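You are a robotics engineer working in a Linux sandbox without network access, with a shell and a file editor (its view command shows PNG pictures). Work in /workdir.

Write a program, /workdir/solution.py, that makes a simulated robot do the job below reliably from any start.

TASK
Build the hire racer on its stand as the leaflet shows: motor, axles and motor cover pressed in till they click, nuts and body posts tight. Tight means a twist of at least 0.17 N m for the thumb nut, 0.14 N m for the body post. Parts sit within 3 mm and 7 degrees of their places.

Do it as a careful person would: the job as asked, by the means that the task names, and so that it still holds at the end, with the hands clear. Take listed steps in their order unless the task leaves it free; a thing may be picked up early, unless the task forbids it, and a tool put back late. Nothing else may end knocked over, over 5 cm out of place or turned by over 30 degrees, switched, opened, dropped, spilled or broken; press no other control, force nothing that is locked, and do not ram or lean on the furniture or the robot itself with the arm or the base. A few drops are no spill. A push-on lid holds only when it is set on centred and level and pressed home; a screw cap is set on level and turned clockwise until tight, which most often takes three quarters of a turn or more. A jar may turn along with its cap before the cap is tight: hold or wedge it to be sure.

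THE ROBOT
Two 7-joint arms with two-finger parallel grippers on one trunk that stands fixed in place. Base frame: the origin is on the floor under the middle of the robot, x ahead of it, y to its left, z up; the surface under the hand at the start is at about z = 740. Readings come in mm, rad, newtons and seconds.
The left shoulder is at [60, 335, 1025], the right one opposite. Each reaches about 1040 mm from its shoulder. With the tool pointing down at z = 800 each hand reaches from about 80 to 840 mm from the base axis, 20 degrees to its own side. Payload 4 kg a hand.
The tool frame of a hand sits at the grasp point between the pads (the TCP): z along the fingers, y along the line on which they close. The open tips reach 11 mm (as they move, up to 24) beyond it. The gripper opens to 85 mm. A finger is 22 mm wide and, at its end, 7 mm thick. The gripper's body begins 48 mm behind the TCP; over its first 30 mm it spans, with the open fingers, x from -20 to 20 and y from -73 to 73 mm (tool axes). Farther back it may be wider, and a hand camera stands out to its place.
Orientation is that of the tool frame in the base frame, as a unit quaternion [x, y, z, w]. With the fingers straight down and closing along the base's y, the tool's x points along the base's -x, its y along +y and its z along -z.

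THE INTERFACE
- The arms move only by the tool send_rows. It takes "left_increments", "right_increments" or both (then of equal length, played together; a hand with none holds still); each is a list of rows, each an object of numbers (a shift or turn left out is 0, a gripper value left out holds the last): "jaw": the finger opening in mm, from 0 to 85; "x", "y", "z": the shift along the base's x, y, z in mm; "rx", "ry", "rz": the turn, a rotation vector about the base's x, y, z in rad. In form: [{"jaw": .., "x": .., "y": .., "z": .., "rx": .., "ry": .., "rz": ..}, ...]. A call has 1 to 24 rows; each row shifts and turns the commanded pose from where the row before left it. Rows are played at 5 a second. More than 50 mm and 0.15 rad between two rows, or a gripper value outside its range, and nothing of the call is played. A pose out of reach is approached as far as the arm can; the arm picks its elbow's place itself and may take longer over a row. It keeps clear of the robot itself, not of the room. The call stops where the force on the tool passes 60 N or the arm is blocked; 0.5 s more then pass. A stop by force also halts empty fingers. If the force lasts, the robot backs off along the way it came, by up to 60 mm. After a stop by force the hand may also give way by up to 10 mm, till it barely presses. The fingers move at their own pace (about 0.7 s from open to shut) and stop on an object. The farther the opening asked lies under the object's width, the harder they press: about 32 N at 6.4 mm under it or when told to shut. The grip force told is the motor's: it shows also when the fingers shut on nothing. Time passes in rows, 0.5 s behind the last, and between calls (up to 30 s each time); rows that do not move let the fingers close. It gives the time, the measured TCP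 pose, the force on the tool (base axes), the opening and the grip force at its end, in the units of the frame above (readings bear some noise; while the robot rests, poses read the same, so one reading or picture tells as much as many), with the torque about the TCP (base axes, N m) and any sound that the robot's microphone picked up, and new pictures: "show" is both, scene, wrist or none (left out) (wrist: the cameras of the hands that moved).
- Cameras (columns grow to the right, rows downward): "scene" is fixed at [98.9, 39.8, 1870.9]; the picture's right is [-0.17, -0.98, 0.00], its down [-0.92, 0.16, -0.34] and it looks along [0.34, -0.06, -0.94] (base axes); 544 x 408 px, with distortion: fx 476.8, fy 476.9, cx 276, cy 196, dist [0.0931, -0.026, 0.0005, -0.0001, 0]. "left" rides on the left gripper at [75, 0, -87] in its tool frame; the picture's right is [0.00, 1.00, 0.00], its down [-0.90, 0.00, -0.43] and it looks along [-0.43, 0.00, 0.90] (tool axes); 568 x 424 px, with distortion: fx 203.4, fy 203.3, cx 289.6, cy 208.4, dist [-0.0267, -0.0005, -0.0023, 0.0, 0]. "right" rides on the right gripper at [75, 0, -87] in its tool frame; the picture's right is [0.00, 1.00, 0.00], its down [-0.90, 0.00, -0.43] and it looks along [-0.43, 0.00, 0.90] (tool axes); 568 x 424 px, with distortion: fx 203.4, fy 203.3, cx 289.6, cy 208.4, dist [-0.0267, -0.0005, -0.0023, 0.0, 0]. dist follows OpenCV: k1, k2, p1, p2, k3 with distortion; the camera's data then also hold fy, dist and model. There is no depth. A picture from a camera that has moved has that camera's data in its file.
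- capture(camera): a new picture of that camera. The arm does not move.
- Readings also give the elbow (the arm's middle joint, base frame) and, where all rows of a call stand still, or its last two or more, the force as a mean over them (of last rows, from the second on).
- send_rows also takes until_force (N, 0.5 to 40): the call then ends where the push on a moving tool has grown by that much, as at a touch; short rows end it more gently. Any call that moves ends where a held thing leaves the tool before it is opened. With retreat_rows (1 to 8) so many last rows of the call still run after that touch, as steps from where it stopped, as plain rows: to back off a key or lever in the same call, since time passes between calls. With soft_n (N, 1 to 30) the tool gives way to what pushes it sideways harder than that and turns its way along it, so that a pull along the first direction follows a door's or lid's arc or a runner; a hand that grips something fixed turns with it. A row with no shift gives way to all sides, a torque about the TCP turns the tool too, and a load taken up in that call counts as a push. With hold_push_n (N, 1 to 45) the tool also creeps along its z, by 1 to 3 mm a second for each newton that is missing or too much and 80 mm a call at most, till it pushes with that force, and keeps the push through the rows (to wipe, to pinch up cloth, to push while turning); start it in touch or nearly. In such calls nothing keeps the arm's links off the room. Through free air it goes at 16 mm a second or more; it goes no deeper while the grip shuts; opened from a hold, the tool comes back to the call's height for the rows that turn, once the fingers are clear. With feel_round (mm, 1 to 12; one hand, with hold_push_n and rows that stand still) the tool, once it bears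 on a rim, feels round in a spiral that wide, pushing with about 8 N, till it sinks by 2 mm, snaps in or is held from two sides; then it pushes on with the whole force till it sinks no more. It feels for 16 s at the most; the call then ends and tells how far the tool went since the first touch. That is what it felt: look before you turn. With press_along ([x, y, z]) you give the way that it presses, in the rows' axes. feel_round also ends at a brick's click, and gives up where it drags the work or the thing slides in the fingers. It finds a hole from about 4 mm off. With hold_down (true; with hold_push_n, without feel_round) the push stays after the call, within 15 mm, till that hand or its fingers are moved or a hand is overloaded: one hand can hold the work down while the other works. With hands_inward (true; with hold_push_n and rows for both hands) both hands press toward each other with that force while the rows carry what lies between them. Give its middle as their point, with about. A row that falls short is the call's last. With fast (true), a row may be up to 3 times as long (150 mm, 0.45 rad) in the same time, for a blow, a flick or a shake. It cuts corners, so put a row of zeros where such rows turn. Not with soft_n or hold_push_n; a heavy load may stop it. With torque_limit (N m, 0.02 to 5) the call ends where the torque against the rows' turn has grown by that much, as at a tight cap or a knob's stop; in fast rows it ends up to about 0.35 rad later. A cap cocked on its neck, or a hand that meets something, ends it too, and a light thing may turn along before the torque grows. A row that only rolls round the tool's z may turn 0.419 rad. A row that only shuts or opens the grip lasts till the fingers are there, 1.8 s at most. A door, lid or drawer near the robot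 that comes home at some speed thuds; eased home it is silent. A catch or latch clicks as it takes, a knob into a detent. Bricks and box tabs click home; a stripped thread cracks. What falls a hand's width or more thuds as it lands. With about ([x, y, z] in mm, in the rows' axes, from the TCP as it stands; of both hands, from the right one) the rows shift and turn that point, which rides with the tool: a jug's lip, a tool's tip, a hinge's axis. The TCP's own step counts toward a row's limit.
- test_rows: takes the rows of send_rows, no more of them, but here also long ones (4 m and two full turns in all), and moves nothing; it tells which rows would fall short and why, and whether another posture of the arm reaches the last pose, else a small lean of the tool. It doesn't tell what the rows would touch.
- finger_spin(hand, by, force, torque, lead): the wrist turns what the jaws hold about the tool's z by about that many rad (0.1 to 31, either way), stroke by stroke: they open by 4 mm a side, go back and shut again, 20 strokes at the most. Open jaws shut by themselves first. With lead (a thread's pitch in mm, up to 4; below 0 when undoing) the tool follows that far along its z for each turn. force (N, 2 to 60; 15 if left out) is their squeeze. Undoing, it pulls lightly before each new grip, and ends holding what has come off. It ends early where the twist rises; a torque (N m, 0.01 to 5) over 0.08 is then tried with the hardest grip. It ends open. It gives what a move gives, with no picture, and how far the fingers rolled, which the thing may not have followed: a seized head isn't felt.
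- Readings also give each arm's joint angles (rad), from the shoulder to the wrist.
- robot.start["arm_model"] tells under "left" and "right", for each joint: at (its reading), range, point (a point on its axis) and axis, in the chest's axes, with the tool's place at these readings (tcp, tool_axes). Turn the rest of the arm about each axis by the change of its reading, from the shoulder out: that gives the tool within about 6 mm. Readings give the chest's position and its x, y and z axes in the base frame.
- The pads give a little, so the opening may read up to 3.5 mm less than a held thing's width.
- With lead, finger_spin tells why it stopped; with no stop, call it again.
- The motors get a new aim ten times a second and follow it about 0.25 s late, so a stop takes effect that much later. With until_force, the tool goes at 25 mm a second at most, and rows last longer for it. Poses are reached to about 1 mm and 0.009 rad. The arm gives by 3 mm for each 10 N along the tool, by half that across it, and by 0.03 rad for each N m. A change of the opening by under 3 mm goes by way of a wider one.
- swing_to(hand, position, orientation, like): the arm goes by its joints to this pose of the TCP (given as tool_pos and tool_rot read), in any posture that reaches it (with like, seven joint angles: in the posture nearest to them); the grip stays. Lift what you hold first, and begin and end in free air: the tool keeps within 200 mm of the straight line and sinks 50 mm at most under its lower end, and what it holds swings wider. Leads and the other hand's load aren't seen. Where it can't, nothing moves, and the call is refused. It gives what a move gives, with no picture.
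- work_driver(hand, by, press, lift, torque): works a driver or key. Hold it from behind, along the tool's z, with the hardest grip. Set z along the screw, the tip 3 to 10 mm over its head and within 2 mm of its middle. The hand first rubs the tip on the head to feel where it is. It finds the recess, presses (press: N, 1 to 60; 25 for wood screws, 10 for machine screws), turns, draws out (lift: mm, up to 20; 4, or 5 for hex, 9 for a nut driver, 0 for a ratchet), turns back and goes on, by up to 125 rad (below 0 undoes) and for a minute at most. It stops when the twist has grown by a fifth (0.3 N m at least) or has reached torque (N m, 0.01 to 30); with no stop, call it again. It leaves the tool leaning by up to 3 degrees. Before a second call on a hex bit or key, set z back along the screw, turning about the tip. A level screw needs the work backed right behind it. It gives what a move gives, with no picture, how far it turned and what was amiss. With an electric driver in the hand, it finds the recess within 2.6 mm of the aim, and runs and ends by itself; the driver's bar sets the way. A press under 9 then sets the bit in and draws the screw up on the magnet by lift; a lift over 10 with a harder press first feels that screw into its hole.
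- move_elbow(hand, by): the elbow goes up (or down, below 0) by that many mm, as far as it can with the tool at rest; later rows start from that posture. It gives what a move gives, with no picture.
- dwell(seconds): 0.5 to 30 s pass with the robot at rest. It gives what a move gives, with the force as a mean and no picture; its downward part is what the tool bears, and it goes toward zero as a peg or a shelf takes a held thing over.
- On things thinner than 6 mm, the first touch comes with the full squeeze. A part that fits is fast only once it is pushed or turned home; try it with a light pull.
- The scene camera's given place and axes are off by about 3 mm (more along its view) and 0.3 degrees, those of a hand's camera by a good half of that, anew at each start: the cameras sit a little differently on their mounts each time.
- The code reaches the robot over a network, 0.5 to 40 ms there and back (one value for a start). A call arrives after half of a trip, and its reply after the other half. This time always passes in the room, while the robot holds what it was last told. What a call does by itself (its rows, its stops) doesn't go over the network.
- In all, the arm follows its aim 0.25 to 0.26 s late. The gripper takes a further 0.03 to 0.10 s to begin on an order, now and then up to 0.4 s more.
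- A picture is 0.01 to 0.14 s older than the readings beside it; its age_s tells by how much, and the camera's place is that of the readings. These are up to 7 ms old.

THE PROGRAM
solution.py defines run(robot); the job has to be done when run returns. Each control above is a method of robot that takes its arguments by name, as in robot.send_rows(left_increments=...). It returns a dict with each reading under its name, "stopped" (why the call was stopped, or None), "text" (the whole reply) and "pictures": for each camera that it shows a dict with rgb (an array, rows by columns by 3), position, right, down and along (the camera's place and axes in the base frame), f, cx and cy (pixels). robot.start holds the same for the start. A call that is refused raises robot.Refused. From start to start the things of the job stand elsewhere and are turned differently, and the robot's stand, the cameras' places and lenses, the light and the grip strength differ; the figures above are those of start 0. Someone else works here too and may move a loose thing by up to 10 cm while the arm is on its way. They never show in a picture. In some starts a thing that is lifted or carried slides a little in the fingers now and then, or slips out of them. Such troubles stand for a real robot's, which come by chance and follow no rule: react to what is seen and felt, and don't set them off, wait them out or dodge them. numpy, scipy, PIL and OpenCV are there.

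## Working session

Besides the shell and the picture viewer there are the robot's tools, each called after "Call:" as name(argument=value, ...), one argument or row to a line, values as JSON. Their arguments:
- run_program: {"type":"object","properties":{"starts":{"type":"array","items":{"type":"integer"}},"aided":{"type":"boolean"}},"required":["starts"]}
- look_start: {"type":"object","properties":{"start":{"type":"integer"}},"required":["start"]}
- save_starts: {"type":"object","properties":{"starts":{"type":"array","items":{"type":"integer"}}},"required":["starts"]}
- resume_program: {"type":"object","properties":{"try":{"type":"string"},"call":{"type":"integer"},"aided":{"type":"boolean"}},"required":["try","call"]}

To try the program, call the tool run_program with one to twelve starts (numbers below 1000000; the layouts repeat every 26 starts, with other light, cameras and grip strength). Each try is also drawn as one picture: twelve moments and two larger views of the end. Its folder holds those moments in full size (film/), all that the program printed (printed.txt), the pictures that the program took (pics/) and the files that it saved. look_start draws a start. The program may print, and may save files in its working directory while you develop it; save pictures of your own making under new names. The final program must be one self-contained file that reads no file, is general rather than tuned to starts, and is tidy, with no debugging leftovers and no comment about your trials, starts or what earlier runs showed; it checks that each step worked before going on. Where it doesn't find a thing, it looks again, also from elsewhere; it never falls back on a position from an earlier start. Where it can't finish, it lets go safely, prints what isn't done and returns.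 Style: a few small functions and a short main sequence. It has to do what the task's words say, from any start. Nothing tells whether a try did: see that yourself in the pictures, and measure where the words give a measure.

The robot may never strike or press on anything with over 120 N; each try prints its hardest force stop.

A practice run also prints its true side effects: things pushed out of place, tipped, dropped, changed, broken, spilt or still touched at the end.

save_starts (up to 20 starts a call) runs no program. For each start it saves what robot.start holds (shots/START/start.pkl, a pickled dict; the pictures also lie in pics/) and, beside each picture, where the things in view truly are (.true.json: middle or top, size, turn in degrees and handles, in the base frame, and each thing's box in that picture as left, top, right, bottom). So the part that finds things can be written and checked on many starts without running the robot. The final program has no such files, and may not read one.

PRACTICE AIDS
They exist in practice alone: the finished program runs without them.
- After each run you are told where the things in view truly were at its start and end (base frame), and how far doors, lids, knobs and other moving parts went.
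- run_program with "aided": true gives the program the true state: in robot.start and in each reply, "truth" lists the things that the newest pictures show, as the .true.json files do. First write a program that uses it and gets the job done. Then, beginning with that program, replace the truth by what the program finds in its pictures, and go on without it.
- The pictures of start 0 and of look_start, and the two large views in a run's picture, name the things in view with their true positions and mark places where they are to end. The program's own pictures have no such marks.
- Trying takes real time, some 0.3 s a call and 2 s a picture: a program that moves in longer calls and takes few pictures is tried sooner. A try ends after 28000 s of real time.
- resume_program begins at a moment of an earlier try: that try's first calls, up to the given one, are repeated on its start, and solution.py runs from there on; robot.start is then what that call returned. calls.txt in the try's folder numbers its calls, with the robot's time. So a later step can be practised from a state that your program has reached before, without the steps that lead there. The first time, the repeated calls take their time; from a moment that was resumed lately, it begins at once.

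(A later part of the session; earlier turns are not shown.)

```bash
cd /workdir; cat src/10_geometry.py src/20_vision.py
```

```text
import copy
import functools
import itertools
from collections import namedtuple

import cv2
import numpy as np
from scipy.ndimage import maximum_filter1d
from scipy.optimize import least_squares
from scipy.spatial.transform import Rotation

TABLE = 740.0
EX, EY, UP = np.eye(3)
ROUND, HALF, WHOLE = np.pi / 12, np.pi, 2 * np.pi


# ---------------------------------------------------------------- poses (4 x 4, mm)

def unit(v):
    v = np.asarray(v, float)
    return v / np.linalg.norm(v, axis=-1, keepdims=True)


def pose(position=(0, 0, 0), turn=(0, 0, 0)):
    """A pose from a position and a rotation vector or matrix."""
    out = np.eye(4)
    turn = np.asarray(turn, float)
    out[:3, :3] = turn if turn.ndim == 2 else Rotation.from_rotvec(turn).as_matrix()
    out[:3, 3] = position
    return out


def level(x, y, z, yaw=0.0):
    return pose((x, y, z), UP * yaw)


def shifted(at, by):
    return pose(by) @ at


def spun(at, angle):
    """The pose turned about the upright through its origin."""
    return pose(at[:3, 3], level(0, 0, 0, angle)[:3, :3] @ at[:3, :3])


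def apply(at, points):
    return np.asarray(points, float) @ at[:3, :3].T + at[:3, 3]


def inverse(at):
    return pose(-at[:3, :3].T @ at[:3, 3], at[:3, :3].T)


def gap(a, b):
    """The shift and the turn, in base axes, that lead from pose a to pose b."""
    return b[:3, 3] - a[:3, 3], Rotation.from_matrix(b[:3, :3] @ a[:3, :3].T).as_rotvec()


def apart(a, b):
    """How far two poses are apart in mm, with 0.01 rad taken for 1 mm."""
    shift, turn = gap(a, b)
    return max(np.linalg.norm(shift), 100 * np.linalg.norm(turn))


def towards(a, b, share):
    shift, turn = gap(a, b)
    return pose(a[:3, 3] + shift * share, pose(turn=turn * share)[:3, :3] @ a[:3, :3])


def yaw_of(at):
    return np.arctan2(at[1, 0] - at[0, 1], at[0, 0] + at[1, 1])


def wrap(angle, period=2 * np.pi):
    return (angle + period / 2) % period - period / 2


# ---------------------------------------------------------------- shapes

class Solid:
    """A convex body between two rings of corners; colour is relative to the table's."""

    def __init__(self, low, high, colour):
        self.low, self.high, self.colour = low, high, np.array(colour, float)
        n = len(low)
        i = np.arange(n)
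        j = (i + 1) % n
        axis = np.cross(low[1] - low[0], low[2] - low[1])
        normals = unit(np.vstack([np.cross(low[j] - low, high - low), axis, axis]))
        on_face = np.vstack([low, low[0], high[0]])
        corners = np.vstack([low, high])
        self.middle = corners.mean(0)
        self.radius = np.linalg.norm(corners - self.middle, axis=1).max()
        self.corners = corners
        self.normals = normals * np.sign(((on_face - self.middle) * normals).sum(1))[:, None]
        self.offsets = (self.normals * on_face).sum(1)
        self.ends = np.stack([np.vstack([low, low, high]), np.vstack([high, low[j], high[j]])], 1)
        self.faces = self.normals[np.c_[np.r_[i, i, i], np.r_[(i - 1) % n, [n] * n, [n + 1] * n]]]

    def moved(self, at):
        return Solid(apply(at, self.low), apply(at, self.high), self.colour)


def prism(outline, z0, z1, colour):
    outline = np.array(outline, float)
    return Solid(*(np.c_[outline, np.full(len(outline), z)] for z in (z0, z1)), colour)


def block(x, y, dx, dy, z0, z1, colour):
    return prism((x, y) + np.array([(-dx, -dy), (dx, -dy), (dx, dy), (-dx, dy)]) / 2, z0, z1, colour)


def rod(x, y, diameter, z0, z1, colour):
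    angles = np.linspace(0, 2 * np.pi, 24 if diameter > 15 else 12, endpoint=False)
    radius = diameter / 2 * (1 + angles[1] ** 2 / 12)
    return prism((x, y) + radius * np.c_[np.cos(angles), np.sin(angles)], z0, z1, colour)


def roller(diameter, y0, y1, colour):
    """A cylinder round the y axis."""
    return rod(0, 0, diameter, y0, y1, colour).moved(pose(turn=-EX * np.pi / 2))


class Shape:
    """A rigid set of solids, with points spread along their edges; marks are where a picture shows those points."""

    def __init__(self, solids, spacing=1.5):
        self.solids = solids
        ends = np.vstack([s.ends for s in solids])
        counts = np.maximum(1, np.round(np.linalg.norm(ends[:, 1] - ends[:, 0], axis=1) / spacing)).astype(int)
        edge = np.repeat(np.arange(len(ends)), counts)
        start, end = ends[edge, 0], ends[edge, 1]
        self.points = self.marks = start + (end - start) * np.concatenate([(np.arange(n) + 0.5) / n for n in counts])[:, None]
        self.tangents = unit(end - start)
        self.faces = np.vstack([s.faces for s in solids])[edge]
        self.corners = np.vstack([s.corners for s in solids])
        self.low, self.high = self.corners.min(0), self.corners.max(0)
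        self.middle, self.radius = (self.low + self.high) / 2, np.linalg.norm(self.high - self.low) / 2
        self.normals, self.offsets = np.vstack([s.normals for s in solids]), np.concatenate([s.offsets for s in solids])
        self.firsts = np.cumsum([0] + [len(s.offsets) for s in solids[:-1]])
        self.probes = np.vstack([self.corners, self.points[::max(1, int(4 / spacing))]])

    def distance(self, points, most):
        """About how near the nearest of the points comes (below zero: inside), up to most."""
        points = points[((points > self.low - max(most, 0)) & (points < self.high + max(most, 0))).all(1)]
        if not len(points):
            return most
        return min(most, np.maximum.reduceat(points @ self.normals.T - self.offsets, self.firsts, axis=1).min())


def clearance(bodies, scene, most=15.0):
    """The least gap between two lists of (shape, pose), up to most."""
    for (a, at_a), (b, at_b) in itertools.product(bodies, scene):
        between = inverse(at_b) @ at_a
        corners = apply(between, a.corners)
        if (corners.min(0) < b.high + max(most, 0)).all() and (corners.max(0) > b.low - max(most, 0)).all():
            most = a.distance(apply(inverse(between), b.probes), b.distance(apply(between, a.probes), most))
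    return most


def lowest(bodies):
    return min(apply(at, shape.corners)[:, 2].min() for shape, at in bodies)


def moved(at, bodies):
    return [(shape, at @ place) for shape, place in bodies]


def cast(scene, origin, rays):
    """Follow unit rays into a list of (shape, pose): distance, shaded colour and index of what each meets."""
    distance = np.full(len(rays), np.inf)
    colour = np.ones((len(rays), 3))
    met = np.full(len(rays), -1)
    for index, (shape, at) in enumerate(scene):
        start, local = apply(inverse(at), origin), rays @ at[:3, :3]
        to = shape.middle - start
        for solid in shape.solids if (to @ to - (local @ to) ** 2 < shape.radius ** 2).any() else ():
            to = solid.middle - start
            near = np.flatnonzero(to @ to - (local @ to) ** 2 < solid.radius ** 2)
            if not len(near):
                continue
            slope = local[near] @ solid.normals.T
            t = (solid.offsets - solid.normals @ start) / np.where(slope == 0, 1e-12, slope)
            entries = np.where(slope < 0, t, -np.inf)
            entry, leave = entries.max(1), np.where(slope >= 0, t, np.inf).min(1)
            hit = (entry < leave) & (entry > 0) & (entry < distance[near])
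            upward = solid.normals[entries[hit].argmax(1)] @ at[2, :3]
            near = near[hit]
            distance[near], met[near] = entry[hit], index
            colour[near] = solid.colour * (0.75 + 0.25 * upward)[:, None]
    return distance, colour, met


# ---------------------------------------------------------------- pictures

MOUNT = pose((75, 0, -87), np.array([(0, 1, 0), (-0.9026, 0, -0.4305), (-0.4305, 0, 0.9026)]).T)


def tone(colour):
    """Brightness and two colour differences, on a log scale."""
    return np.float32(np.log(np.asarray(colour) + 0.1) @ np.array([(1 / 3,) * 3, (0.707, 0, -0.707), (-0.408, 0.816, -0.408)]).T)


def likeness(tones, colour):
    """From 0 to 1, with more allowance for shade than for glare."""
    wanted = tone(colour)
    off = tones - wanted
    spread = 0.04 + 0.3 * float(np.hypot(*wanted[1:]))
    return np.exp(-0.5 * (np.maximum(off[..., 0] / 0.3, off[..., 0] / -0.45) ** 2 + (off[..., 1:] ** 2).sum(-1) / spread ** 2))


class View:
    """A picture with its camera's pose; cover lists the (shape, pose) of the fingers in it."""

    def __init__(self, picture, tool, mount, cover):
        rgb = np.asarray(picture["rgb"], np.float32)
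        white = np.median(rgb[rgb.sum(2) >= np.percentile(rgb.sum(2), 80)], 0)
        self.rgb, self.tones = rgb * (white.mean() / white), tone(rgb / white)
        self.tool, self.at, self.cover = tool, tool @ mount, cover
        self.lens = np.array([(picture["f"], 0, picture["cx"]), (0, picture["fy"], picture["cy"]), (0, 0, 1)])
        self.dist = np.array(picture["dist"], float)

    def covered(self, scene):
        """Which pixels show these (shape, pose)."""
        height, width = self.rgb.shape[:2]
        pixels = np.stack(np.meshgrid(np.arange(0.5, width, 2), np.arange(0.5, height, 2)), -1)
        met = cast(scene, self.at[:3, 3], self.rays(pixels))[2].reshape(pixels.shape[:2])
        return cv2.dilate(cv2.resize(np.uint8(met >= 0), (width, height)), np.ones((3, 3))) > 0

    def project(self, points, at=None):
        local = apply(inverse(self.at if at is None else at), points)
        x, y = np.clip(local[:, :2] / np.maximum(local[:, 2:], 1e-3), -2.2, 2.2).T
        k1, k2, p1, p2 = self.dist[:4]
        r2 = x * x + y * y
        radial = 1 + k1 * r2 + k2 * r2 * r2
        bent = np.c_[x * radial + 2 * p1 * x * y + p2 * (r2 + 2 * x * x),
                     y * radial + 2 * p2 * x * y + p1 * (r2 + 2 * y * y)]
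        return bent * np.diag(self.lens)[:2] + self.lens[:2, 2]

    def rays(self, pixels):
        flat = cv2.undistortPoints(np.asarray(pixels, float).reshape(-1, 1, 2), self.lens, self.dist)[:, 0]
        return unit(np.c_[flat, np.ones(len(flat))]) @ self.at[:3, :3].T

    def holds(self, pixels, margin=2):
        height, width = self.rgb.shape[:2]
        return ((pixels > margin) & (pixels < (width - 1 - margin, height - 1 - margin))).all(-1)

    def sample(self, pixels):
        pixels = pixels.astype(np.float32)
        return cv2.remap(self.rgb, pixels[..., 0], pixels[..., 1], cv2.INTER_CUBIC, borderMode=cv2.BORDER_REPLICATE)


# ---------------------------------------------------------------- fitting shapes to edges

def telling_step(a, b):
    """The direction in colour that tells b from a. Where their hues differ, shade on the greyer one is left out."""
    grey = unit(np.where((a.std(1) / a.mean(1) < b.std(1) / b.mean(1))[:, None], a, b))
    shade = ((b - a) * grey).sum(1, keepdims=True) * grey
    hue = np.linalg.norm(b - a - shade, axis=1, keepdims=True)
    return unit(b - a - shade * np.clip((hue - 0.08) / 0.1, 0, 0.85))


def visible_edges(view, shape, at, others):
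    """The shape's edge points that show: indices, pixels, normals, and the colour step across each."""
    eye = view.at[:3, 3]
    facing = ((apply(inverse(at), eye) - shape.points)[:, None] * shape.faces).sum(2) > 0
    sharp = (shape.faces[:, 0] * shape.faces[:, 1]).sum(1) < 0.7
    index = np.flatnonzero(((facing[:, 0] != facing[:, 1]) | (facing.all(1) & sharp)) & np.isfinite(shape.marks[:, 0]))
    index = index[view.holds(view.project(apply(at, shape.points[index])), 4)]
    if not len(index):
        return index, np.zeros((0, 2)), np.zeros((0, 2)), np.zeros((0, 3))
    points = apply(at, shape.points[index])
    pixels = view.project(points)
    along = view.project(points + 0.2 * shape.tangents[index] @ at[:3, :3].T) - pixels
    normals = unit(along[:, ::-1] * (1, -1) + 1e-9)
    rays = view.rays(np.concatenate([pixels + side * normals for side in (-1.8, -0.3, 0.3, 1.8)]))
    distance, colour, met = cast([(shape, at), *others, *view.cover], eye, rays)
    distance, colour, met = distance.reshape(4, -1), colour.reshape(4, -1, 3), met.reshape(4, -1)
    range_ = np.linalg.norm(points - eye, axis=1)
    size = np.linalg.norm(colour[2] - colour[1], axis=1)
    plain = np.maximum(np.linalg.norm(colour[0] - colour[1], axis=1), np.linalg.norm(colour[3] - colour[2], axis=1))
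    keep = ((distance[1:3].min(0) > range_ - 2.5) & (met[1:3] == 0).any(0) & (size > 0.08) & (plain < 0.5 * size)
            & (np.linalg.norm(along, axis=1) * range_ > 12) & (met <= len(others)).all(0))
    return index[keep], view.project(apply(at, shape.marks[index[keep]])), normals[keep], telling_step(*colour[1:3, keep])


def match_edges(view, shape, at, others, reach):
    """Seek each visible edge point across its edge: indices, pixels found, normals and strengths (0 to 1)."""
    index, pixels, normals, step = visible_edges(view, shape, at, others)
    if not len(index):
        return index, pixels, normals, np.zeros(0)
    offsets = np.arange(-reach - 1.5, reach + 1.51, 0.5)
    line = pixels[:, None] + offsets[:, None] * normals[:, None]
    along = normals[:, None, ::-1] * (1, -1)
    profile = sum(view.sample(line + side * along) for side in (-1, 0, 1)) / 3
    light = np.maximum(profile, 0) ** 2.2
    contrast, slope = (((p[:, 4:] - p[:, :-4]) * step[:, None]).sum(2) for p in (profile, light))
    contrast, offsets = contrast / (profile.max((1, 2))[:, None] + 25), offsets[2:-2]
    peak = (slope[:, 1:-1] >= slope[:, :-2]) & (slope[:, 1:-1] > slope[:, 2:])
    best = (contrast[:, 1:-1] * peak * np.exp(-0.5 * (offsets[1:-1] / reach) ** 2)).argmax(1) + 1
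    row = np.arange(len(index))
    before, top, after = (slope[row, best + k] for k in (-1, 0, 1))
    found = offsets[best] + 0.25 * np.clip((after - before) / np.maximum(2 * top - before - after, 1e-6), -2, 2)
    strength = np.clip((contrast[row, best] - 0.03) / 0.12, 0, 1) * peak[row, best - 1]
    return index, pixels + found[:, None] * normals, normals, strength


def solve(residuals, so_far, scale):
    """The robust least-squares step for a nearly linear problem whose unknowns have unit priors."""
    step, prior = np.zeros(len(so_far)), np.eye(len(so_far))
    start = residuals(step)
    slopes = np.array([(residuals(axis * 1e-3) - start) / 1e-3 for axis in prior]).T
    for width in scale * np.array([3, 2, 1.4, 1, 1, 1]):
        weighted = slopes / (1 + ((start + slopes @ step) / width) ** 2)[:, None]
        step = -np.linalg.solve(weighted.T @ slopes + prior, weighted.T @ start + so_far)
    return step


def fit(views, shape, at, slack, others=(), reaches=(5, 3, 2, 1.5), pivot=np.eye(4), mount_slack=(0,) * 6):
    """Move a shape till its edges lie on the pictures'; return its pose and the share of edges borne out.

    slack is how far it may go along and round the axes of pivot, mount_slack the same for the views' camera.
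    """
    slack = np.r_[slack, mount_slack]
    free = np.flatnonzero(slack)
    so_far, share = np.zeros(len(free)), 0.0

    def changes(step):
        twist = np.zeros(12)
        twist[free] = step * slack[free]
        return pivot @ pose(twist[:3], twist[3:6]) @ inverse(pivot), pose(twist[6:9], twist[9:])

    for reach in reaches:
        matches = [match_edges(view, shape, at, others, reach) for view in views]
        strength = np.concatenate([np.zeros(0)] + [match[3] for match in matches])
        if (strength > 0.3).sum() < 8:
            return at, 0.0

        def residuals(step):
            move, adjust = changes(step)
            return np.concatenate([
                ((view.project(apply(at @ move, shape.marks[index]), view.at @ adjust) - pixels) * normals).sum(1)
                for view, (index, pixels, normals, _) in zip(views, matches)]) * strength

        step = solve(residuals, so_far, reach / 5)
        share = np.mean((strength > 0.3) & (np.abs(residuals(step)) < 0.9 * strength))
        move, adjust = changes(step)
        at, so_far = at @ move, so_far + step
        for view in views:
            view.at = view.at @ adjust
    return at, share


def as_seen(view, shape, at, others):
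    """A copy of the shape with its marks where this picture shows its edges."""
    index, pixels, _, strength = match_edges(view, shape, at, others, 2.5)
    index, pixels, eye = index[strength > 0.3], pixels[strength > 0.3], view.at[:3, 3]
    seen = copy.copy(shape)
    seen.marks = np.full_like(shape.points, np.nan)
    if len(index):
        range_ = np.linalg.norm(apply(at, shape.points[index]) - eye, axis=1, keepdims=True)
        seen.marks[index] = apply(inverse(at), eye + view.rays(pixels) * range_)
    return seen
```

```bash
cd /workdir; cat src/25_kit.py src/30_search.py
```

```text
# ---------------------------------------------------------------- the kit (car axes: x forward, y left, z up)

CARBON, WOOD, BLUE = (0.33, 0.33, 0.36), (0.95, 0.78, 0.55), (0.18, 0.42, 0.90)
GREY, STEEL, WHITE = (0.62, 0.62, 0.64), (0.68, 0.69, 0.71), (1.10, 1.10, 1.10)
DARK, TYRE, BLACK = (0.26, 0.27, 0.29), (0.22, 0.23, 0.25), (0.12, 0.12, 0.12)
SLATE, PALE, BRASS = (0.38, 0.39, 0.42), (0.80, 0.80, 0.80), (0.75, 0.58, 0.22)
RED, ORANGE, YELLOW = (0.95, 0.28, 0.22), (1.05, 0.51, 0.22), (0.95, 0.79, 0.30)
GREEN, TEAL, PURPLE = (0.42, 0.74, 0.30), (0.28, 0.62, 0.64), (0.48, 0.34, 0.66)
DECK, PLANK = 33.0, 8.0
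SIDES = (1, -1)


def mirrored(half):
    return half + [(x, -y) for x, y in half[::-1]]


def rounded(dx, dy):
    return mirrored([(-dx / 2, dy / 2 - 2), (2 - dx / 2, dy / 2), (dx / 2 - 2, dy / 2), (dx / 2, dy / 2 - 2)])


def hole(x, y, diameter, z, colour):
    return rod(x, y, diameter, z, z + 0.02, colour)


def casing(dx, dy, height, colour):
    """A box that narrows to its foot."""
    foot, body = block(0, 0, dx - 3, dy - 3, 0, height, colour), block(0, 0, dx, dy, 5, height - 0.7, colour)
    return [Solid(foot.low, body.low, colour), body]


def chassis_solids():
    plates = ([(-165, 31), (-90, 31)], [(-90, 31), (-74, 66), (-26, 66), (-16, 56)], [(-16, 56), (81, 56), (92, 35)],
              [(92, 35), (126, 35)], [(126, 35), (134, 49), (165, 41)])
    solids = [prism(mirrored(half), DECK - 3, DECK, CARBON) for half in plates]
    solids += [block(-110, 0, 20, 44, DECK, DECK + 0.6, GREY),
               rod(60, -43, 13, DECK, 50.5, GREY), hole(60, -43, 5.7, 50.5, BLACK)]
    for s in SIDES:
        walls = [(-163, -154.5, 71.5), (-154.5, -139.5, 46.3)]
        walls += [(-139.5, -92, 71.5)] if s > 0 else [(-139.5, -113.7, 71.5), (-113.7, -106.3, 47.7), (-106.3, -92, 71.5)]
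        solids += [block((a + b) / 2, s * 29.1, b - a, 3.9, DECK, top, BLUE) for a, b, top in walls]
        solids += [block(-110 + t * 20.4, s * 19, 2.5, 10, DECK, 53.6, GREY) for t in SIDES]
        solids += [rod(-127, s * 29.2, 4, 71.5, 77.7, STEEL), rod(148, s * 30, 6, DECK, 62.5, STEEL),
                   rod(-50, s * 59.5, 8.4, DECK, 56, BLUE), rod(-50, s * 59.5, 5, 56, 74, STEEL),
                   rod(108, s * 24, 10.6, DECK, 45, BLUE), rod(108, s * 24, 5, 45, 59.8, STEEL)]
    for x, y, dx, dy, arm in ((-50, 0, 48, 97, 7), (16, 29, 37, 33, 7), (16, -31, 35, 25, 6.5),
                              (62, 43, 22, 17, 4.5), (72, 0, 21, 41, 6.5)):
        for s, t in itertools.product(SIDES, SIDES):
            solids += [block(x + s * (dx + 3) / 2, y + t * (dy - arm) / 2, 3, arm, DECK, 40.3, GREY),
                       block(x + s * (dx - arm) / 2, y + t * (dy + 3) / 2, arm, 3, DECK, 40.3, GREY)]
    return solids


def wheels(diameter, inner, outer):
    return [solid for s in SIDES for solid in (roller(diameter, s * inner, s * outer, TYRE),
                                               roller(40, s * (inner - 0.02), s * (outer + 0.02), (0.45, 0.45, 0.44)))]


CHASSIS = Shape(chassis_solids(), 2.0)
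STAND = Shape([block(0, 0, 356, 86, 0, PLANK, WOOD)] + [block(32, s * 60.5, 88, 8, 0, DECK + 0.5, WOOD) for s in SIDES]
              + [block(s * 169.5, 0, 8, 48, PLANK, DECK - 0.5, WOOD) for s in SIDES], 2.0)
LEAN = np.radians(28)
LEAFLET = Shape([Solid(*(np.array([(0, y, 0), (305 * np.sin(LEAN), y, 305 * np.cos(LEAN)), (170, y, 0)])
                         for y in (-212, 212)), WHITE)], 4.0)

# period: the turn after which a part is the same; pinches: (yaw of the closing line, width, point between the pads);
# catch: for a part that clicks, the height over its seat below which it lies in the mouth of its catch
Part = namedtuple("Part", "name shape period pinches catch")
ALONG, ACROSS = np.pi / 2, 0.0


def part(name, period, solids, pinches=(), catch=None):
    return Part(name, Shape(solids), period, pinches, catch)


JIG = part("chassis on its stand", WHOLE, STAND.solids + CHASSIS.solids)
SOCKET = pose((-78, 0, PLANK))
RACK = part("rack", WHOLE, [block(0, 0, 178, 48, 0, PLANK, WOOD), rod(0, 0, 13, 0, 18, (0.7, 0.56, 0.38)).moved(SOCKET)])
BATTERY = part("battery", HALF, casing(47, 96, 25, (0.50, 0.52, 0.57)), [(ALONG, 47, (0, y, 15)) for y in (0, 15, -15)])
MOTOR = part("motor", WHOLE,
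             [roller(35.5, s * 16.3, s * 26, (0.18, 0.19, 0.24)) for s in SIDES]
             + [roller(35.4, -16.3, 16.3, STEEL), roller(4, -37.5, -26, GREY), roller(19, -44.5, -37.5, BRASS)],
             [(ALONG, 35.5, (0, y, -3)) for y in (0, -12, 10)], catch=24)
REAR_AXLE = part("rear axle", WHOLE,
                 wheels(55, 55.2, 98.5) + [roller(12, -13.8, 13.8, BLUE), roller(5.6, -55, 55, TYRE), roller(52.6, -44, -38, PALE)]
                 + [roller(12.5, s * 26.4, s * 31.8, STEEL) for s in SIDES] + [roller(16.5, s * 31.8, s * 34.6, BLUE) for s in SIDES],
                 [(ALONG, 12, (0, 0, -2))], catch=22.2)
COVER = part("motor cover", HALF,
             [prism(rounded(62, 71), 0, 3, BLUE), block(0, 0, 26, 14, 3, 16, BLUE)] + [hole(0, s * 29.3, 4.6, 3, GREY) for s in SIDES],
             [(ACROSS, 16, (0, 0, 9.5)), (ALONG, 26, (0, 0, 9.5))], catch=4.5)
RECEIVER = part("receiver", HALF, casing(34, 24, 16, TEAL), [(ALONG, 34, (0, 0, 13.5)), (ACROSS, 24, (0, 0, 10))])
CONTROLLER = part("speed controller", HALF, casing(36, 32, 20, (0.92, 0.36, 0.35)), [(ALONG, 36, (0, 0, 14)), (ACROSS, 32, (0, 0, 14))])
TRANSPONDER = part("transponder", HALF, casing(21, 16, 15, YELLOW), [(ACROSS, 16, (0, 0, 13.5)), (ALONG, 21, (0, 0, 9))])
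SERVO = part("servo", WHOLE, casing(20, 40, 26, PURPLE) + [rod(0, -9, 18.6, 28, 32, WHITE)],
             [(ALONG, 20, (0, 0, 17)), (ACROSS, 40, (0, 0, 17))])
BRACE = part("battery brace", HALF,
             [prism(rounded(18, 136), 0, 4, SLATE), block(0, 0, 12, 46, 4, 14, SLATE)] + [hole(0, s * 59.6, 6, 4, GREY) for s in SIDES],
             [(ALONG, 12, (0, y, 10)) for y in (0, 10, -10, 20, -20)] + [(ACROSS, 46, (0, 0, 10))])
NUT = part("thumb nut", ROUND, [rod(0, 0, 23.6, 3, 14, RED), rod(0, 0, 14, 0, 3, RED), hole(0, 0, 5.2, 14, (0.35, 0.05, 0.05))],
           [(0, 24, (0, 0, 9.5))])
FRONT_AXLE = part("front axle", HALF,
                  wheels(51, 70, 96.3) + [block(0, 0, 16, 132, -5.8, 5.8, (0.70, 0.72, 0.79))]
                  + [hole(0, s * 24, 5.6, 5.8, DARK) for s in SIDES],
                  [(ALONG, 16, (0, y, 0)) for y in (0, 15, -15)], catch=10)
BUMPER = part("bumper", WHOLE,
              [prism(mirrored([(-18, 64), (6, 64), (17.3, 50), (23.5, 24)]), 0, 20, ORANGE)]
              + [hole(0, s * 30, 7, 20, (0.45, 0.14, 0.02)) for s in SIDES],
              [(ALONG, 41.5, (2.75, y, 15.5)) for y in (0, 15, -15)])
POST = part("body post", ROUND, [rod(0, 0, 19.4, 0, 18, DARK), rod(0, 0, 7, 18, 62, DARK), rod(0, 0, 18.8, 48, 50, DARK)],
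            [(0, 19.4, (0, 0, z)) for z in (9.5, 14)])
AERIAL = part("aerial", ROUND, [rod(0, 0, 4.6, 0, 98, GREEN), rod(0, 0, 6, 98, 110, BLACK)], [(0, 4.6, (0, 0, 60))])

# the biggest things first, as they are sought in this order
KIT = (REAR_AXLE, FRONT_AXLE, BATTERY, BUMPER, COVER, MOTOR, BRACE, CONTROLLER, SERVO, RECEIVER, TRANSPONDER,
       NUT, NUT, POST, POST, AERIAL)


def pad(width):
    """The place between the pads, 5 mm behind their tips, in the tool frame; the tips advance as the fingers close."""
    return pose((0, 0, np.sqrt(57.5 ** 2 - (width / 2 - 5.5) ** 2) - 38))


@functools.lru_cache(maxsize=None)
def gripper(width):
    """The hand with its camera and wrist, in the tool frame."""
    tip, y = pad(width)[2, 3] + 5, width / 2
    solids = [block(0, 0, 74, 84, -135, -62, BLACK), block(0, 0, 40, 60, -62, -48, BLACK),
              block(72, 0, 72, 56, -130, -74, BLACK), rod(0, 0, 96, -360, -135, BLACK)]
    for s in SIDES:
        finger = block(0, s * (y + 3.5), 22, 7, tip - 38, tip, BLACK)
        back = block(0, s * (y + 8), 15, 2, tip - 20, tip - 8, BLACK)
        heel = block(0, s * (y + 15), 27, 28, tip - 56, tip - 42, BLACK)
        knuckle = block(0, s * (32 + y / 5), 40, 62, -95, -78, BLACK)
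        solids += [finger, Solid(heel.high, back.high, BLACK), heel, Solid(knuckle.high, heel.low, BLACK)]
    return Shape(solids, 4.0)


# ---------------------------------------------------------------- finding things

CELL = 3.0
BARE = (0.9, 0.9, 0.9)


def flattened(part, at):
    """The nearest pose in which the part lies flat on the table, or the aerial stands in its rack."""
    axis = at[:3, np.abs(at[2, :3]).argmax()]
    turn = np.cross(axis * np.sign(axis[2]), UP)
    at = pose(at[:3, 3], pose(turn=turn / np.sinc(np.arccos(min(1, abs(axis[2]))) / np.pi))[:3, :3] @ at[:3, :3])
    ground = TABLE + (PLANK if part is AERIAL and at[2, 2] > 0.9 else 0)
    return shifted(at, UP * (ground - lowest([(part.shape, at)])))


def ways_to_lie(part):
    """The right way up, on its sides, and upside down, as far as these differ."""
    turns = [0 * EY, EY / 2, EX / 2, -EX / 2, -EY / 2, EY]
    if part in (MOTOR, REAR_AXLE):
        turns = [0 * EY, EX / 2, -EX / 2]
    elif part.period == ROUND:
        turns = [EY / 2] if part is AERIAL else [0 * EY, EY / 2, EY]
    return [flattened(part, pose(turn=turn * np.pi)) for turn in turns]


def refine(views, part, at, others):
    """Fit a part where it lies flat or, if that puts it against something, propped up on that."""
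    def fitted(start, rise, tilt):
        turn = 0.0 if part.period == ROUND and abs(start[2, 2]) > 0.7 else 0.1
        return fit(views, part.shape, start, (5, 5, rise, tilt, tilt, turn), others, pivot=pose(part.shape.middle, start[:3, :3].T))

    flat, share = fitted(flattened(part, at), 0, 0.03 * (part is AERIAL))
    if part not in KIT or part is AERIAL or clearance([(part.shape, flat)], others, 2) >= 2:
        return flat, share
    starts = [at] + [shifted(flat, UP * height) for height in (PLANK / 2, PLANK, DECK)]
    propped, better = max((fitted(start, 4, 0.2) for start in starts), key=lambda found: found[1])
    rise, tilt = gap(flattened(part, propped), propped)
    return (propped, better) if better > share + 0.05 and (rise[2] > 3 or np.linalg.norm(tilt) > 0.15) else (flat, share)


def stencils(shape, rest):
    """The shape from above: for each colour and height, a plus where that colour is and a minus round it."""
    half = int((np.linalg.norm(apply(rest, shape.corners)[:, :2], axis=1).max() + 12) / CELL)
    colours = np.zeros((2 * half + 1, 2 * half + 1, 3))
    slices = {}
    for solid in sorted((s.moved(rest) for s in shape.solids), key=lambda s: s.corners[:, 2].max()):
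        mask = np.zeros((8 * half + 4, 8 * half + 4), np.uint8)
        outline = cv2.convexHull(np.int32(np.round((solid.corners[:, 1::-1] / CELL + half) * 4 + 1.5)))
        mask = cv2.resize(cv2.fillConvexPoly(mask, outline, 255), colours.shape[:2], interpolation=cv2.INTER_AREA) > 140
        colours[mask] = solid.colour
        bottom, top = solid.corners[:, 2].min(), solid.corners[:, 2].max()
        for z in np.arange(top - min(6, (top - bottom) / 4), bottom, -25):
            key = tuple(solid.colour), 4 * round(z / 4)
            slices[key] = slices.get(key, False) | mask
    found = {}
    for (colour, z), mask in slices.items():
        same = (colours == colour).all(2)
        inside = np.uint8(mask & same)
        away = cv2.distanceTransform(1 - inside, cv2.DIST_L2, 3)
        ring = (away > 1.5) & (away < 3.5) & ~same
        if inside.sum() > 0.02 * colours.any(2).sum() and ring.any():
            weight = np.sqrt(inside.sum()) * (1 - likeness(tone(BARE), colour))
            rim = inside * (cv2.distanceTransform(inside, cv2.DIST_L2, 3) < 3.5)
            found[colour, z] = weight, np.float32(rim / rim.sum() - ring / ring.sum())
    total = sum(weight for weight, _ in found.values())
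    return {key: stencil * weight / total for key, (weight, stencil) in found.items()}


class Chart:
    """Pictures laid over a patch of the table. What is known already is blanked out of them."""

    def __init__(self, views, low, high):
        self.views, self.known = views, []
        self.grid = np.stack(np.meshgrid(*(np.arange(a, b, CELL) for a, b in zip(low, high)), indexing="ij"), -1)
        self.blank = [view.covered(view.cover) for view in views]

    def explain(self, scene):
        self.known += scene
        self.blank = [blank | view.covered(scene) for view, blank in zip(self.views, self.blank)]

    def sight(self, points):
        """For each picture, the tones at these points and how well it sees them."""
        for view, blank in zip(self.views, self.blank):
            pixels = view.project(points)
            shown = view.holds(pixels)
            columns, rows = np.int32(pixels * shown[:, None] + 0.5).T
            steep = unit(view.at[:3, 3] - points)[:, 2]
            yield view.tones[rows, columns], shown * ~blank[rows, columns] * steep ** 2

    def layer(self, colour, z, unlike=False):
        """How much each cell looks like (or unlike) the colour at that height."""
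        points = np.c_[self.grid.reshape(-1, 2), np.full(self.grid[..., 0].size, z)]
        total, weights = 0.0, 0.1
        for tones, weight in self.sight(points):
            total, weights = total + weight * abs(unlike - likeness(tones, colour)), weights + weight
        return np.float32(total / weights).reshape(self.grid.shape[:2])

    def guesses(self, shape, rest, yaws, count):
        """The likeliest poses of the shape, each with its score."""
        layers = [(self.layer(*key), stencil) for key, stencil in stencils(shape, rest).items()]
        middle = (np.array(layers[0][1].shape) - 1) / 2
        peaks = []
        for yaw in yaws:
            turn = cv2.getRotationMatrix2D(tuple(middle), np.degrees(yaw), 1)
            score = sum(cv2.filter2D(layer, -1, cv2.warpAffine(stencil, turn, stencil.shape), borderType=cv2.BORDER_CONSTANT)
                        for layer, stencil in layers)
            top = (score == cv2.dilate(score, np.ones((7, 7)))) & (score > max(0.05, 0.4 * score.max()))
            peaks += [(value, *spot, yaw) for value, spot in zip(score[top], self.grid[top])]
        kept = []
        for value, x, y, yaw in sorted(peaks, reverse=True):
            if len(kept) < count and all(np.hypot(x - a, y - b) > 15 or abs(wrap(yaw - c)) > 0.6 for _, a, b, c in kept):
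                kept.append((value, x, y, yaw))
        return [(value, level(x, y, 0, yaw) @ rest) for value, x, y, yaw in kept]

    def keep_to_table(self):
        """Blank out the floor, and return the table top as a shape."""
        _, patches, sizes, _ = cv2.connectedComponentsWithStats(np.uint8(self.layer(BARE, TABLE) > 0.7))
        hull = cv2.convexHull(np.float32(self.grid[patches == 1 + sizes[1:, 4].argmax()]))
        top = Shape([prism(cv2.approxPolyDP(hull, 5, True)[:, 0], TABLE - 1, TABLE, BARE)], 100)
        self.blank_outside(top)
        return top

    def blank_outside(self, table):
        self.blank = [blank | ~view.covered([(table, np.eye(4))]) for view, blank in zip(self.views, self.blank)]

    def strangers(self):
        """Whatever else stands on the table, as blocks to keep off."""
        strange = cv2.morphologyEx(np.uint8(self.layer(BARE, TABLE, unlike=True) > 0.85), cv2.MORPH_OPEN, np.ones((9, 9)))
        count, patches = cv2.connectedComponents(strange)
        outlines = (cv2.boxPoints(cv2.minAreaRect(np.float32(self.grid[patches == k]))) for k in range(1, count))
        return [(Shape([prism(outline, TABLE, TABLE + 80, GREY)], 4.0), np.eye(4)) for outline in outlines]

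    def candidates(self, part, rests, hints):
        """Lists of (score, pose) to try, one list after the other."""
        yield [(1.0, at) for at in hints]
        for rest in rests:
            yaws = np.arange(0, part.period if abs(rest[2, 2]) > 0.9 else WHOLE, min(ROUND, 6 / part.shape.radius + 0.04))
            yield self.guesses(part.shape, rest, yaws, 8)

    def locate(self, part, rests, hints=()):
        """The part's pose, or None. It takes better proof that a part has fallen over than that it stands."""
        best, found, found_share = 0.0, None, 0.0
        for candidates in self.candidates(part, rests, hints):
            for score, at in candidates:
                if found_share < 0.5 or score > 0.6 * best / found_share ** 2:
                    at, share = refine(self.best_views(part.shape, at), part, at, self.known)
                    share -= 0.15 * (at[2, 2] < 0.7)
                    if share > 0.3 and share ** 2 * score > best:
                        best, found, found_share = share ** 2 * score, at, share
            if found_share > 0.5:
                break
        return found

    def best_views(self, shape, at, count=4):
        points = apply(at, shape.points[::len(shape.points) // 60])
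        worth = [weight.mean() / np.linalg.norm(view.at[:3, 3] - at[:3, 3])
                 for view, (_, weight) in zip(self.views, self.sight(points))]
        return [self.views[index] for index in np.argsort(worth)[::-1][:count] if worth[index] > 0]


def sheet_print(chart, foot, across):
    """The print on a sheet that leans back from this foot: how well the pictures agree on it, and its shade."""
    y, up = np.meshgrid(across, np.arange(15.0, 220, 6))
    total = squares = count = 0
    for tones, weight in chart.sight(apply(foot, np.c_[up.ravel() * np.sin(LEAN), y.ravel(), up.ravel() * np.cos(LEAN)])):
        seen = np.float32(weight > 0).reshape(y.shape)
        shade = tones[:, 0].reshape(y.shape) * seen
        shade = seen * (shade - cv2.blur(shade, (7, 7)) / (cv2.blur(seen, (7, 7)) + 1e-3))
        shade /= np.sqrt(cv2.blur(shade ** 2, (7, 7)) + 0.01)
        total, squares, count = total + shade, squares + shade ** 2, count + seen
    return ((total ** 2 - squares) / np.maximum(count * (count - 1), 2)).mean(0), (total / np.maximum(count, 1)).mean(0)


def find_leaflet(chart):
    """The leaflet's pose: its plane by agreement of the pictures, its middle by the lines between its panels."""
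    def trial(x, yaw):
        across = np.arange(-560.0, 561, 6)
        agreement = np.convolve(np.minimum(sheet_print(chart, level(x, 0, TABLE, yaw), across)[0], 0.35), np.ones(67), "same")
        return agreement.max(), x, yaw, across[agreement.argmax()]

    _, x, yaw, _ = max(trial(x, yaw) for x in range(500, 940, 8) for yaw in np.radians(np.arange(-12, 13, 3)))
    _, x, yaw, y = max(trial(x + dx, yaw + turn) for dx in range(-6, 7, 3) for turn in np.radians(np.arange(-2, 3)))
    foot, across = level(x, 0, TABLE, yaw) @ pose((0, y, 0)), np.arange(-250.0, 251, 2)
    shade = sheet_print(chart, foot, across)[1]
    y = min(range(-35, 36), key=lambda y: np.interp(y + np.linspace(-202, 202, 6), across, shade).sum())
    return foot @ pose((0, y, 0))
```

```bash
cd /workdir; cat src/40_hand.py src/50_bench.py
```

```text
# ---------------------------------------------------------------- the hands

DOWN = pose(turn=np.diag([-1.0, 1.0, -1.0]))
ARM, WRIST_LENGTH, WRIST_RANGE = 728.0, 309.5, 2.8
STILL = {"z": 0.0}


class Trouble(Exception):
    """A step didn't go as planned."""


class Hand:
    """One arm with its gripper and camera. hold is what it holds, sounds what was heard while it moved.

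    Each move lands a little off its aim, by chance; mean is the pose with that averaged out over count short moves.
    """

    def __init__(self, robot, side):
        self.robot, self.side, self.mount = robot, side, MOUNT
        self.sign = 1 if side == "left" else -1
        self.shoulder = np.array([60.0, 335.0 * self.sign, 1025.0])
        self.home = self.upright((370, 480 * self.sign, 1000))
        self.hold, self.sounds = None, []
        self.read(robot.start)
        self.mean, self.count = self.at, 0

    def read(self, reply):
        self.at = pose(reply[self.side + "_tool_pos"], Rotation.from_quat(reply[self.side + "_tool_rot"]).as_matrix())
        self.width = reply[self.side + "_gripper_width"]
        self.roll = reply[self.side + "_joint angles"][6]
        self.sounds += [line for line in reply.get("text", "").splitlines() if line.startswith("heard")]
        if self.hold and self.width < self.hold.width - 3:
            raise Trouble(f"the {self.hold.thing.part.name} slipped from the fingers")
        return reply

    def send(self, rows, **options):
        """Play rows; tells why they were stopped, if they were."""
        was, stopped = self.at, None
        for first in range(0, len(rows), 24):
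            stopped = stopped or self.read(
                self.robot.send_rows(**{self.side + "_increments": rows[first:first + 24]}, **options))["stopped"]
        if options or apart(was, self.at) > 1.5:
            self.mean, self.count = self.at, 0
        return stopped

    def jaw(self, width):
        self.send([{"jaw": float(width)}])

    def bearing(self, at):
        x, y = at[:2, 3] - self.shoulder[:2]
        return np.arctan2(y, x)

    def wrist(self, at):
        """The last joint's angle at this pose, were the elbow straight up."""
        return wrap(np.pi - self.sign * (yaw_of(at @ DOWN) - self.bearing(at)))

    def stretch(self, at):
        return np.linalg.norm(at[:3, 3] - WRIST_LENGTH * at[:3, 2] - self.shoulder)

    def strain(self, at, spare=12.0):
        """How awkward a pose is for the arm; infinite where it can't be reached."""
        stretch, wrist = self.stretch(at), abs(self.wrist(at))
        if not 230 < stretch < ARM - spare or wrist > WRIST_RANGE + 0.05:
            return np.inf
        return max(0, stretch - 650) / 25 + 3 * max(0, wrist - 2.2)

    def within_reach(self, at):
        """The pose, drawn in level towards the shoulder as far as it takes."""
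        out = at[:3, 3] - WRIST_LENGTH * at[:3, 2] - self.shoulder
        excess = np.hypot(*out[:2]) - np.sqrt(max(0, ARM ** 2 - out[2] ** 2))
        return shifted(at, -max(0, excess) * unit(out * (1, 1, 0)))

    def upright(self, position, wrist=0.0):
        """The pose with the fingers down and the wrist at this angle."""
        return level(*position, self.bearing(pose(position)) + self.sign * (np.pi - wrist)) @ DOWN

    def path(self, start, target, step=45.0):
        """Poses along the straight line, turning the way round that the wrist allows."""
        shift = target[:3, 3] - start[:3, 3]
        spin = wrap(yaw_of(target @ inverse(start)))
        if abs(spin) > 0.1:
            now = self.roll + wrap(self.wrist(start) - self.roll)
            wanted = self.bearing(target) - self.bearing(start) - self.sign * (self.wrist(target) - now)
            spin = wanted + wrap(spin - wanted)
        lean = gap(start, spun(target, -spin))[1]
        count = int(np.ceil(max(np.linalg.norm(shift) / step, np.hypot(spin, np.linalg.norm(lean)) / 0.135, 0.5)))
        return [spun(pose(start[:3, 3] + shift * share, pose(turn=lean * share)[:3, :3] @ start[:3, :3]), spin * share)
                for share in np.linspace(0, 1, count + 1)]

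    def go(self, target, step=45.0, jaw=None, **options):
        poses, count = self.path(self.mean, target, step), self.count
        rows = [dict(zip(("x", "y", "z", "rx", "ry", "rz"), map(float, np.concatenate(gap(a, b))))) for a, b in zip(poses, poses[1:])]
        if jaw is not None:
            rows[0]["jaw"] = float(jaw)
        stopped = self.send(rows, **options)
        self.count = min(3, count + 1) if apart(poses[0], target) < 55 and apart(self.at, target) < 2.5 and not stopped else 1
        self.mean = towards(target, self.at, 1 / self.count)
        return stopped

    def settle(self, target, within=0.6):
        for _ in range(3):
            if apart(self.mean, target) > within:
                self.go(target)

    def swing(self, target):
        """Go by the joints, to the posture with the elbow up."""
        like = [self.sign * self.bearing(target), 0.4, 0, 1.4, 0, 1.4, self.wrist(target)]
        self.read(self.robot.swing_to(hand=self.side, position=target[:3, 3].tolist(), like=list(map(float, like)),
                                      orientation=Rotation.from_matrix(target[:3, :3]).as_quat().tolist()))
        self.mean, self.count = self.at, 0

    def turn(self, angle, step=0.41, sink=0.0, **options):
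        """Roll clockwise as seen from above."""
        count = int(np.ceil(abs(angle) / step + 1e-6))
        return self.send([{"rz": float(-angle / count), "z": float(-sink / count)}] * count, **options)

    def fingers(self, width=None):
        return [(gripper(round(self.width if width is None else width)), np.eye(4))]

    def look(self):
        self.send([STILL] * 2)
        picture = self.robot.capture(camera=self.side)["pictures"][self.side]
        turn = Rotation.from_matrix(np.array([picture[k] for k in ("right", "down", "along")]).T).as_matrix()
        tool = pose(self.at[:3, 3], turn @ MOUNT[:3, :3].T)
        return View(picture, tool, self.mount, moved(tool, self.fingers()))


# ---------------------------------------------------------------- the bench: what is where, and ways between

class Thing:
    """A loose part, its place on the car, and where it was last seen. sure is false once it has to be sought again."""

    def __init__(self, part):
        self.part, self.at, self.sure = part, None, False
        self.place = next(step[2] for step in STEPS if step[1] is part)


class Bench:
    """Both hands and all that is known of the table. built lists (shape, pose in car axes)."""

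    def __init__(self, robot):
        self.hands = [Hand(robot, side) for side in ("left", "right")]
        self.hand = self.hands[0]
        self.things = [Thing(part) for part in KIT]
        self.car = self.table = self.leaflet = None
        self.fixed, self.strangers, self.built = [], [], []

    def racer(self):
        return [(CHASSIS, self.car)] + moved(self.car, self.built)

    def scene(self, but=None):
        loose = [(thing.part.shape, thing.at) for thing in self.things if thing.sure and thing is not but]
        return [(LEAFLET, self.leaflet)] + self.fixed + self.strangers + self.racer() + loose

    def room(self, bodies, but=None, most=15.0):
        """The gap between these (shape, pose) and all else, the table too."""
        return clearance(bodies, self.scene(but), min(most, lowest(bodies) - TABLE + 2))

    def use(self, hand):
        """One hand works at a time; the other waits at its side."""
        if hand is not self.hand:
            self.travel(self.hand, self.hand.home)
            self.hand = hand

    def travel(self, hand, target, jaw=None):
        """Go up, across and down, by the lowest way that keeps clear of everything."""
        self.use(hand)
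        if apart(hand.at, target) < 6 and jaw is None:
            return hand.settle(target)
        load = hand.fingers(max(hand.width, jaw or 0)) + ([(hand.hold.thing.part.shape, hand.hold.at)] if hand.hold else [])
        for index, stop in enumerate(self.route(hand, target, load)):
            if index == 1 or apart(hand.at, stop) > 3:
                stopped = hand.go(stop, jaw=jaw if index == 1 else None)
                if stopped or apart(hand.at, stop) > 20:
                    raise Trouble(f"the {hand.side} hand didn't get through: {stopped or 'out of reach'}")

    def route(self, hand, target, load):
        scene = self.scene() + [body for other in self.hands if other is not hand for body in moved(other.at, other.fingers())]
        far = np.linalg.norm((target - hand.at)[:2, 3]) > 100
        best, best_gap = None, 3.0
        for height, behind in itertools.product((75, 100, 135, 180, 290) if far else (25, 50, 75, 100, 135, 180), (np.inf, 0, -120)):
            ends = [hand.within_reach(shifted(at, UP * max(0, TABLE + height - lowest(moved(at, load))))) for at in (hand.at, target)]
            inner = [shifted(at, EX * min(0, self.leaflet[0, 3] + behind - at[0, 3])) for at in ends]
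            stops = [ends[0], *inner, ends[1]]
            gap_ = 14.0
            for at in (at for a, b in zip(stops, stops[1:]) for at in hand.path(a, b, 20)):
                gap_ = clearance(moved(at, load), scene, gap_)
                if gap_ <= best_gap:
                    break
            if gap_ > best_gap:
                best, best_gap = [stops[0]] + [b for a, b in zip(stops, stops[1:]) if apart(a, b) > 0.1] + [target], gap_
            if best_gap >= 14:
                break
        if best is None:
            raise Trouble(f"the {hand.side} hand finds no free way")
        return best

    def view_from(self, hand, at):
        """A picture from this pose, or from as much higher as it takes to keep clear."""
        while self.room(moved(hand.within_reach(at), hand.fingers())) < 15:
            at = shifted(at, UP * 15)
        self.travel(hand, hand.within_reach(at))
        return hand.look()

    def free_places(self, part, near):
        """Places on the table with room round them, the nearest first."""
        spots = np.mgrid[200:800:25, -500:501:25].reshape(2, -1).T
        inside = (spots @ self.table.normals[:-2, :2].T - self.table.offsets[:-2]).max(1) < -35 - part.shape.radius / 2
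        spots = spots[inside & (spots[:, 0] < self.leaflet[0, 3] - 100)]
        for spot in sorted(spots, key=lambda spot: sum(np.linalg.norm(spot - at[:2, 3]) ** 2 for at in near)):
            yield shifted(ways_to_lie(part)[0], (*spot, 0))


def survey(bench, wrist):
    """Picture the whole table from above with both hands."""
    views = []
    for hand in bench.hands:
        for x, y in ((400, 420), (400, 150), (650, 150), (650, 420)):
            hand.go(hand.upright((x, y * hand.sign, 1040), wrist))
            views.append(hand.look())
        hand.go(hand.home)
    return Chart(views, (150, -750), (1000, 750))


def take_stock(bench, wrist):
    """Find all loose parts and, the first time, the stand, the rack and the leaflet."""
    chart = survey(bench, wrist)
    if bench.car is None:
        bench.leaflet = find_leaflet(chart)
    bench.table = chart.keep_to_table()
    chart.explain([(LEAFLET, bench.leaflet)])
    if bench.car is None:
        car, rack = (chart.locate(part, ways_to_lie(part)[:1]) for part in (JIG, RACK))
        if car is None or rack is None:
            raise Trouble("the stand or the rack wasn't found")
        rack = max((rack, spun(rack, HALF)),
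                   key=lambda at: refine(chart.best_views(AERIAL.shape, at @ SOCKET), AERIAL, at @ SOCKET, [(RACK.shape, at)])[1])
        bench.car, bench.fixed = car, [(STAND, car), (RACK.shape, rack)]
    chart.known += bench.fixed
    chart.explain(bench.racer())
    for thing in bench.things:
        at = chart.locate(thing.part, ways_to_lie(thing.part), [bench.fixed[1][1] @ SOCKET] * (thing.part is AERIAL))
        thing.sure = at is not None
        if thing.sure:
            thing.at = at
            chart.explain([(thing.part.shape, at)])
    chart.explain(bench.fixed)
    bench.strangers = chart.strangers()


def calibrate(bench, hand):
    """Find how the camera sits on the hand, and the chassis with it, from four sides."""
    along = np.sign((hand.shoulder - bench.car[:3, 3]) @ bench.car[:3, 0])
    views = [bench.view_from(hand, hand.upright(apply(bench.car, (along * x, 0, 125)), wrist) @ pose((-35, 0, 0)))
             for x, wrist in ((110, 2.3), (20, 0.8), (100, -0.8), (20, -2.3))]
    for reaches in ((5, 3, 2, 1.5), (1.5, 1.5)):
        car, share = fit(views, CHASSIS, bench.car, (5, 5, 0, 0, 0, 0.05), bench.fixed + moved(bench.car, bench.built), reaches,
                         mount_slack=(2, 2, 2, 0.005, 0.005, 0.005))
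        if share < 0.3:
            raise Trouble("the chassis doesn't show as expected")
        bench.car, hand.mount = car, inverse(views[0].tool) @ views[0].at


def seek(bench, thing):
    """Look for a part round where it was, and then over the whole table."""
    thing.sure = False
    if thing.at is not None:
        hand = min(bench.hands, key=lambda hand: hand.stretch(hand.upright(thing.at[:3, 3])) - 100 * (hand is bench.hand))
        bench.travel(hand, hand.at, jaw=85)
        views = [bench.view_from(hand, hand.upright((*thing.at[:2, 3], TABLE + 170), wrist)) for wrist in (-2, 0, 2)]
        rests = ways_to_lie(thing.part)
        for hidden in (bench.racer(), []):
            chart = Chart(views, thing.at[:2, 3] - 260, thing.at[:2, 3] + 260)
            chart.blank_outside(bench.table)
            chart.known += bench.fixed + ([] if hidden else bench.racer())
            chart.explain([(LEAFLET, bench.leaflet)] + hidden + [(t.part.shape, t.at) for t in bench.things if t.sure])
            at = chart.locate(thing.part, rests if hidden else [shifted(rest, UP * z) for z in (DECK + 4, 60) for rest in rests])
            if at is not None:
                thing.at, thing.sure = at, True
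                return
    for wrist in (0.0, 2.7):
        if not thing.sure:
            bench.travel(bench.hand, bench.hand.home, jaw=85)
            take_stock(bench, wrist)
    if not thing.sure:
        raise Trouble(f"the {thing.part.name} wasn't found")
```

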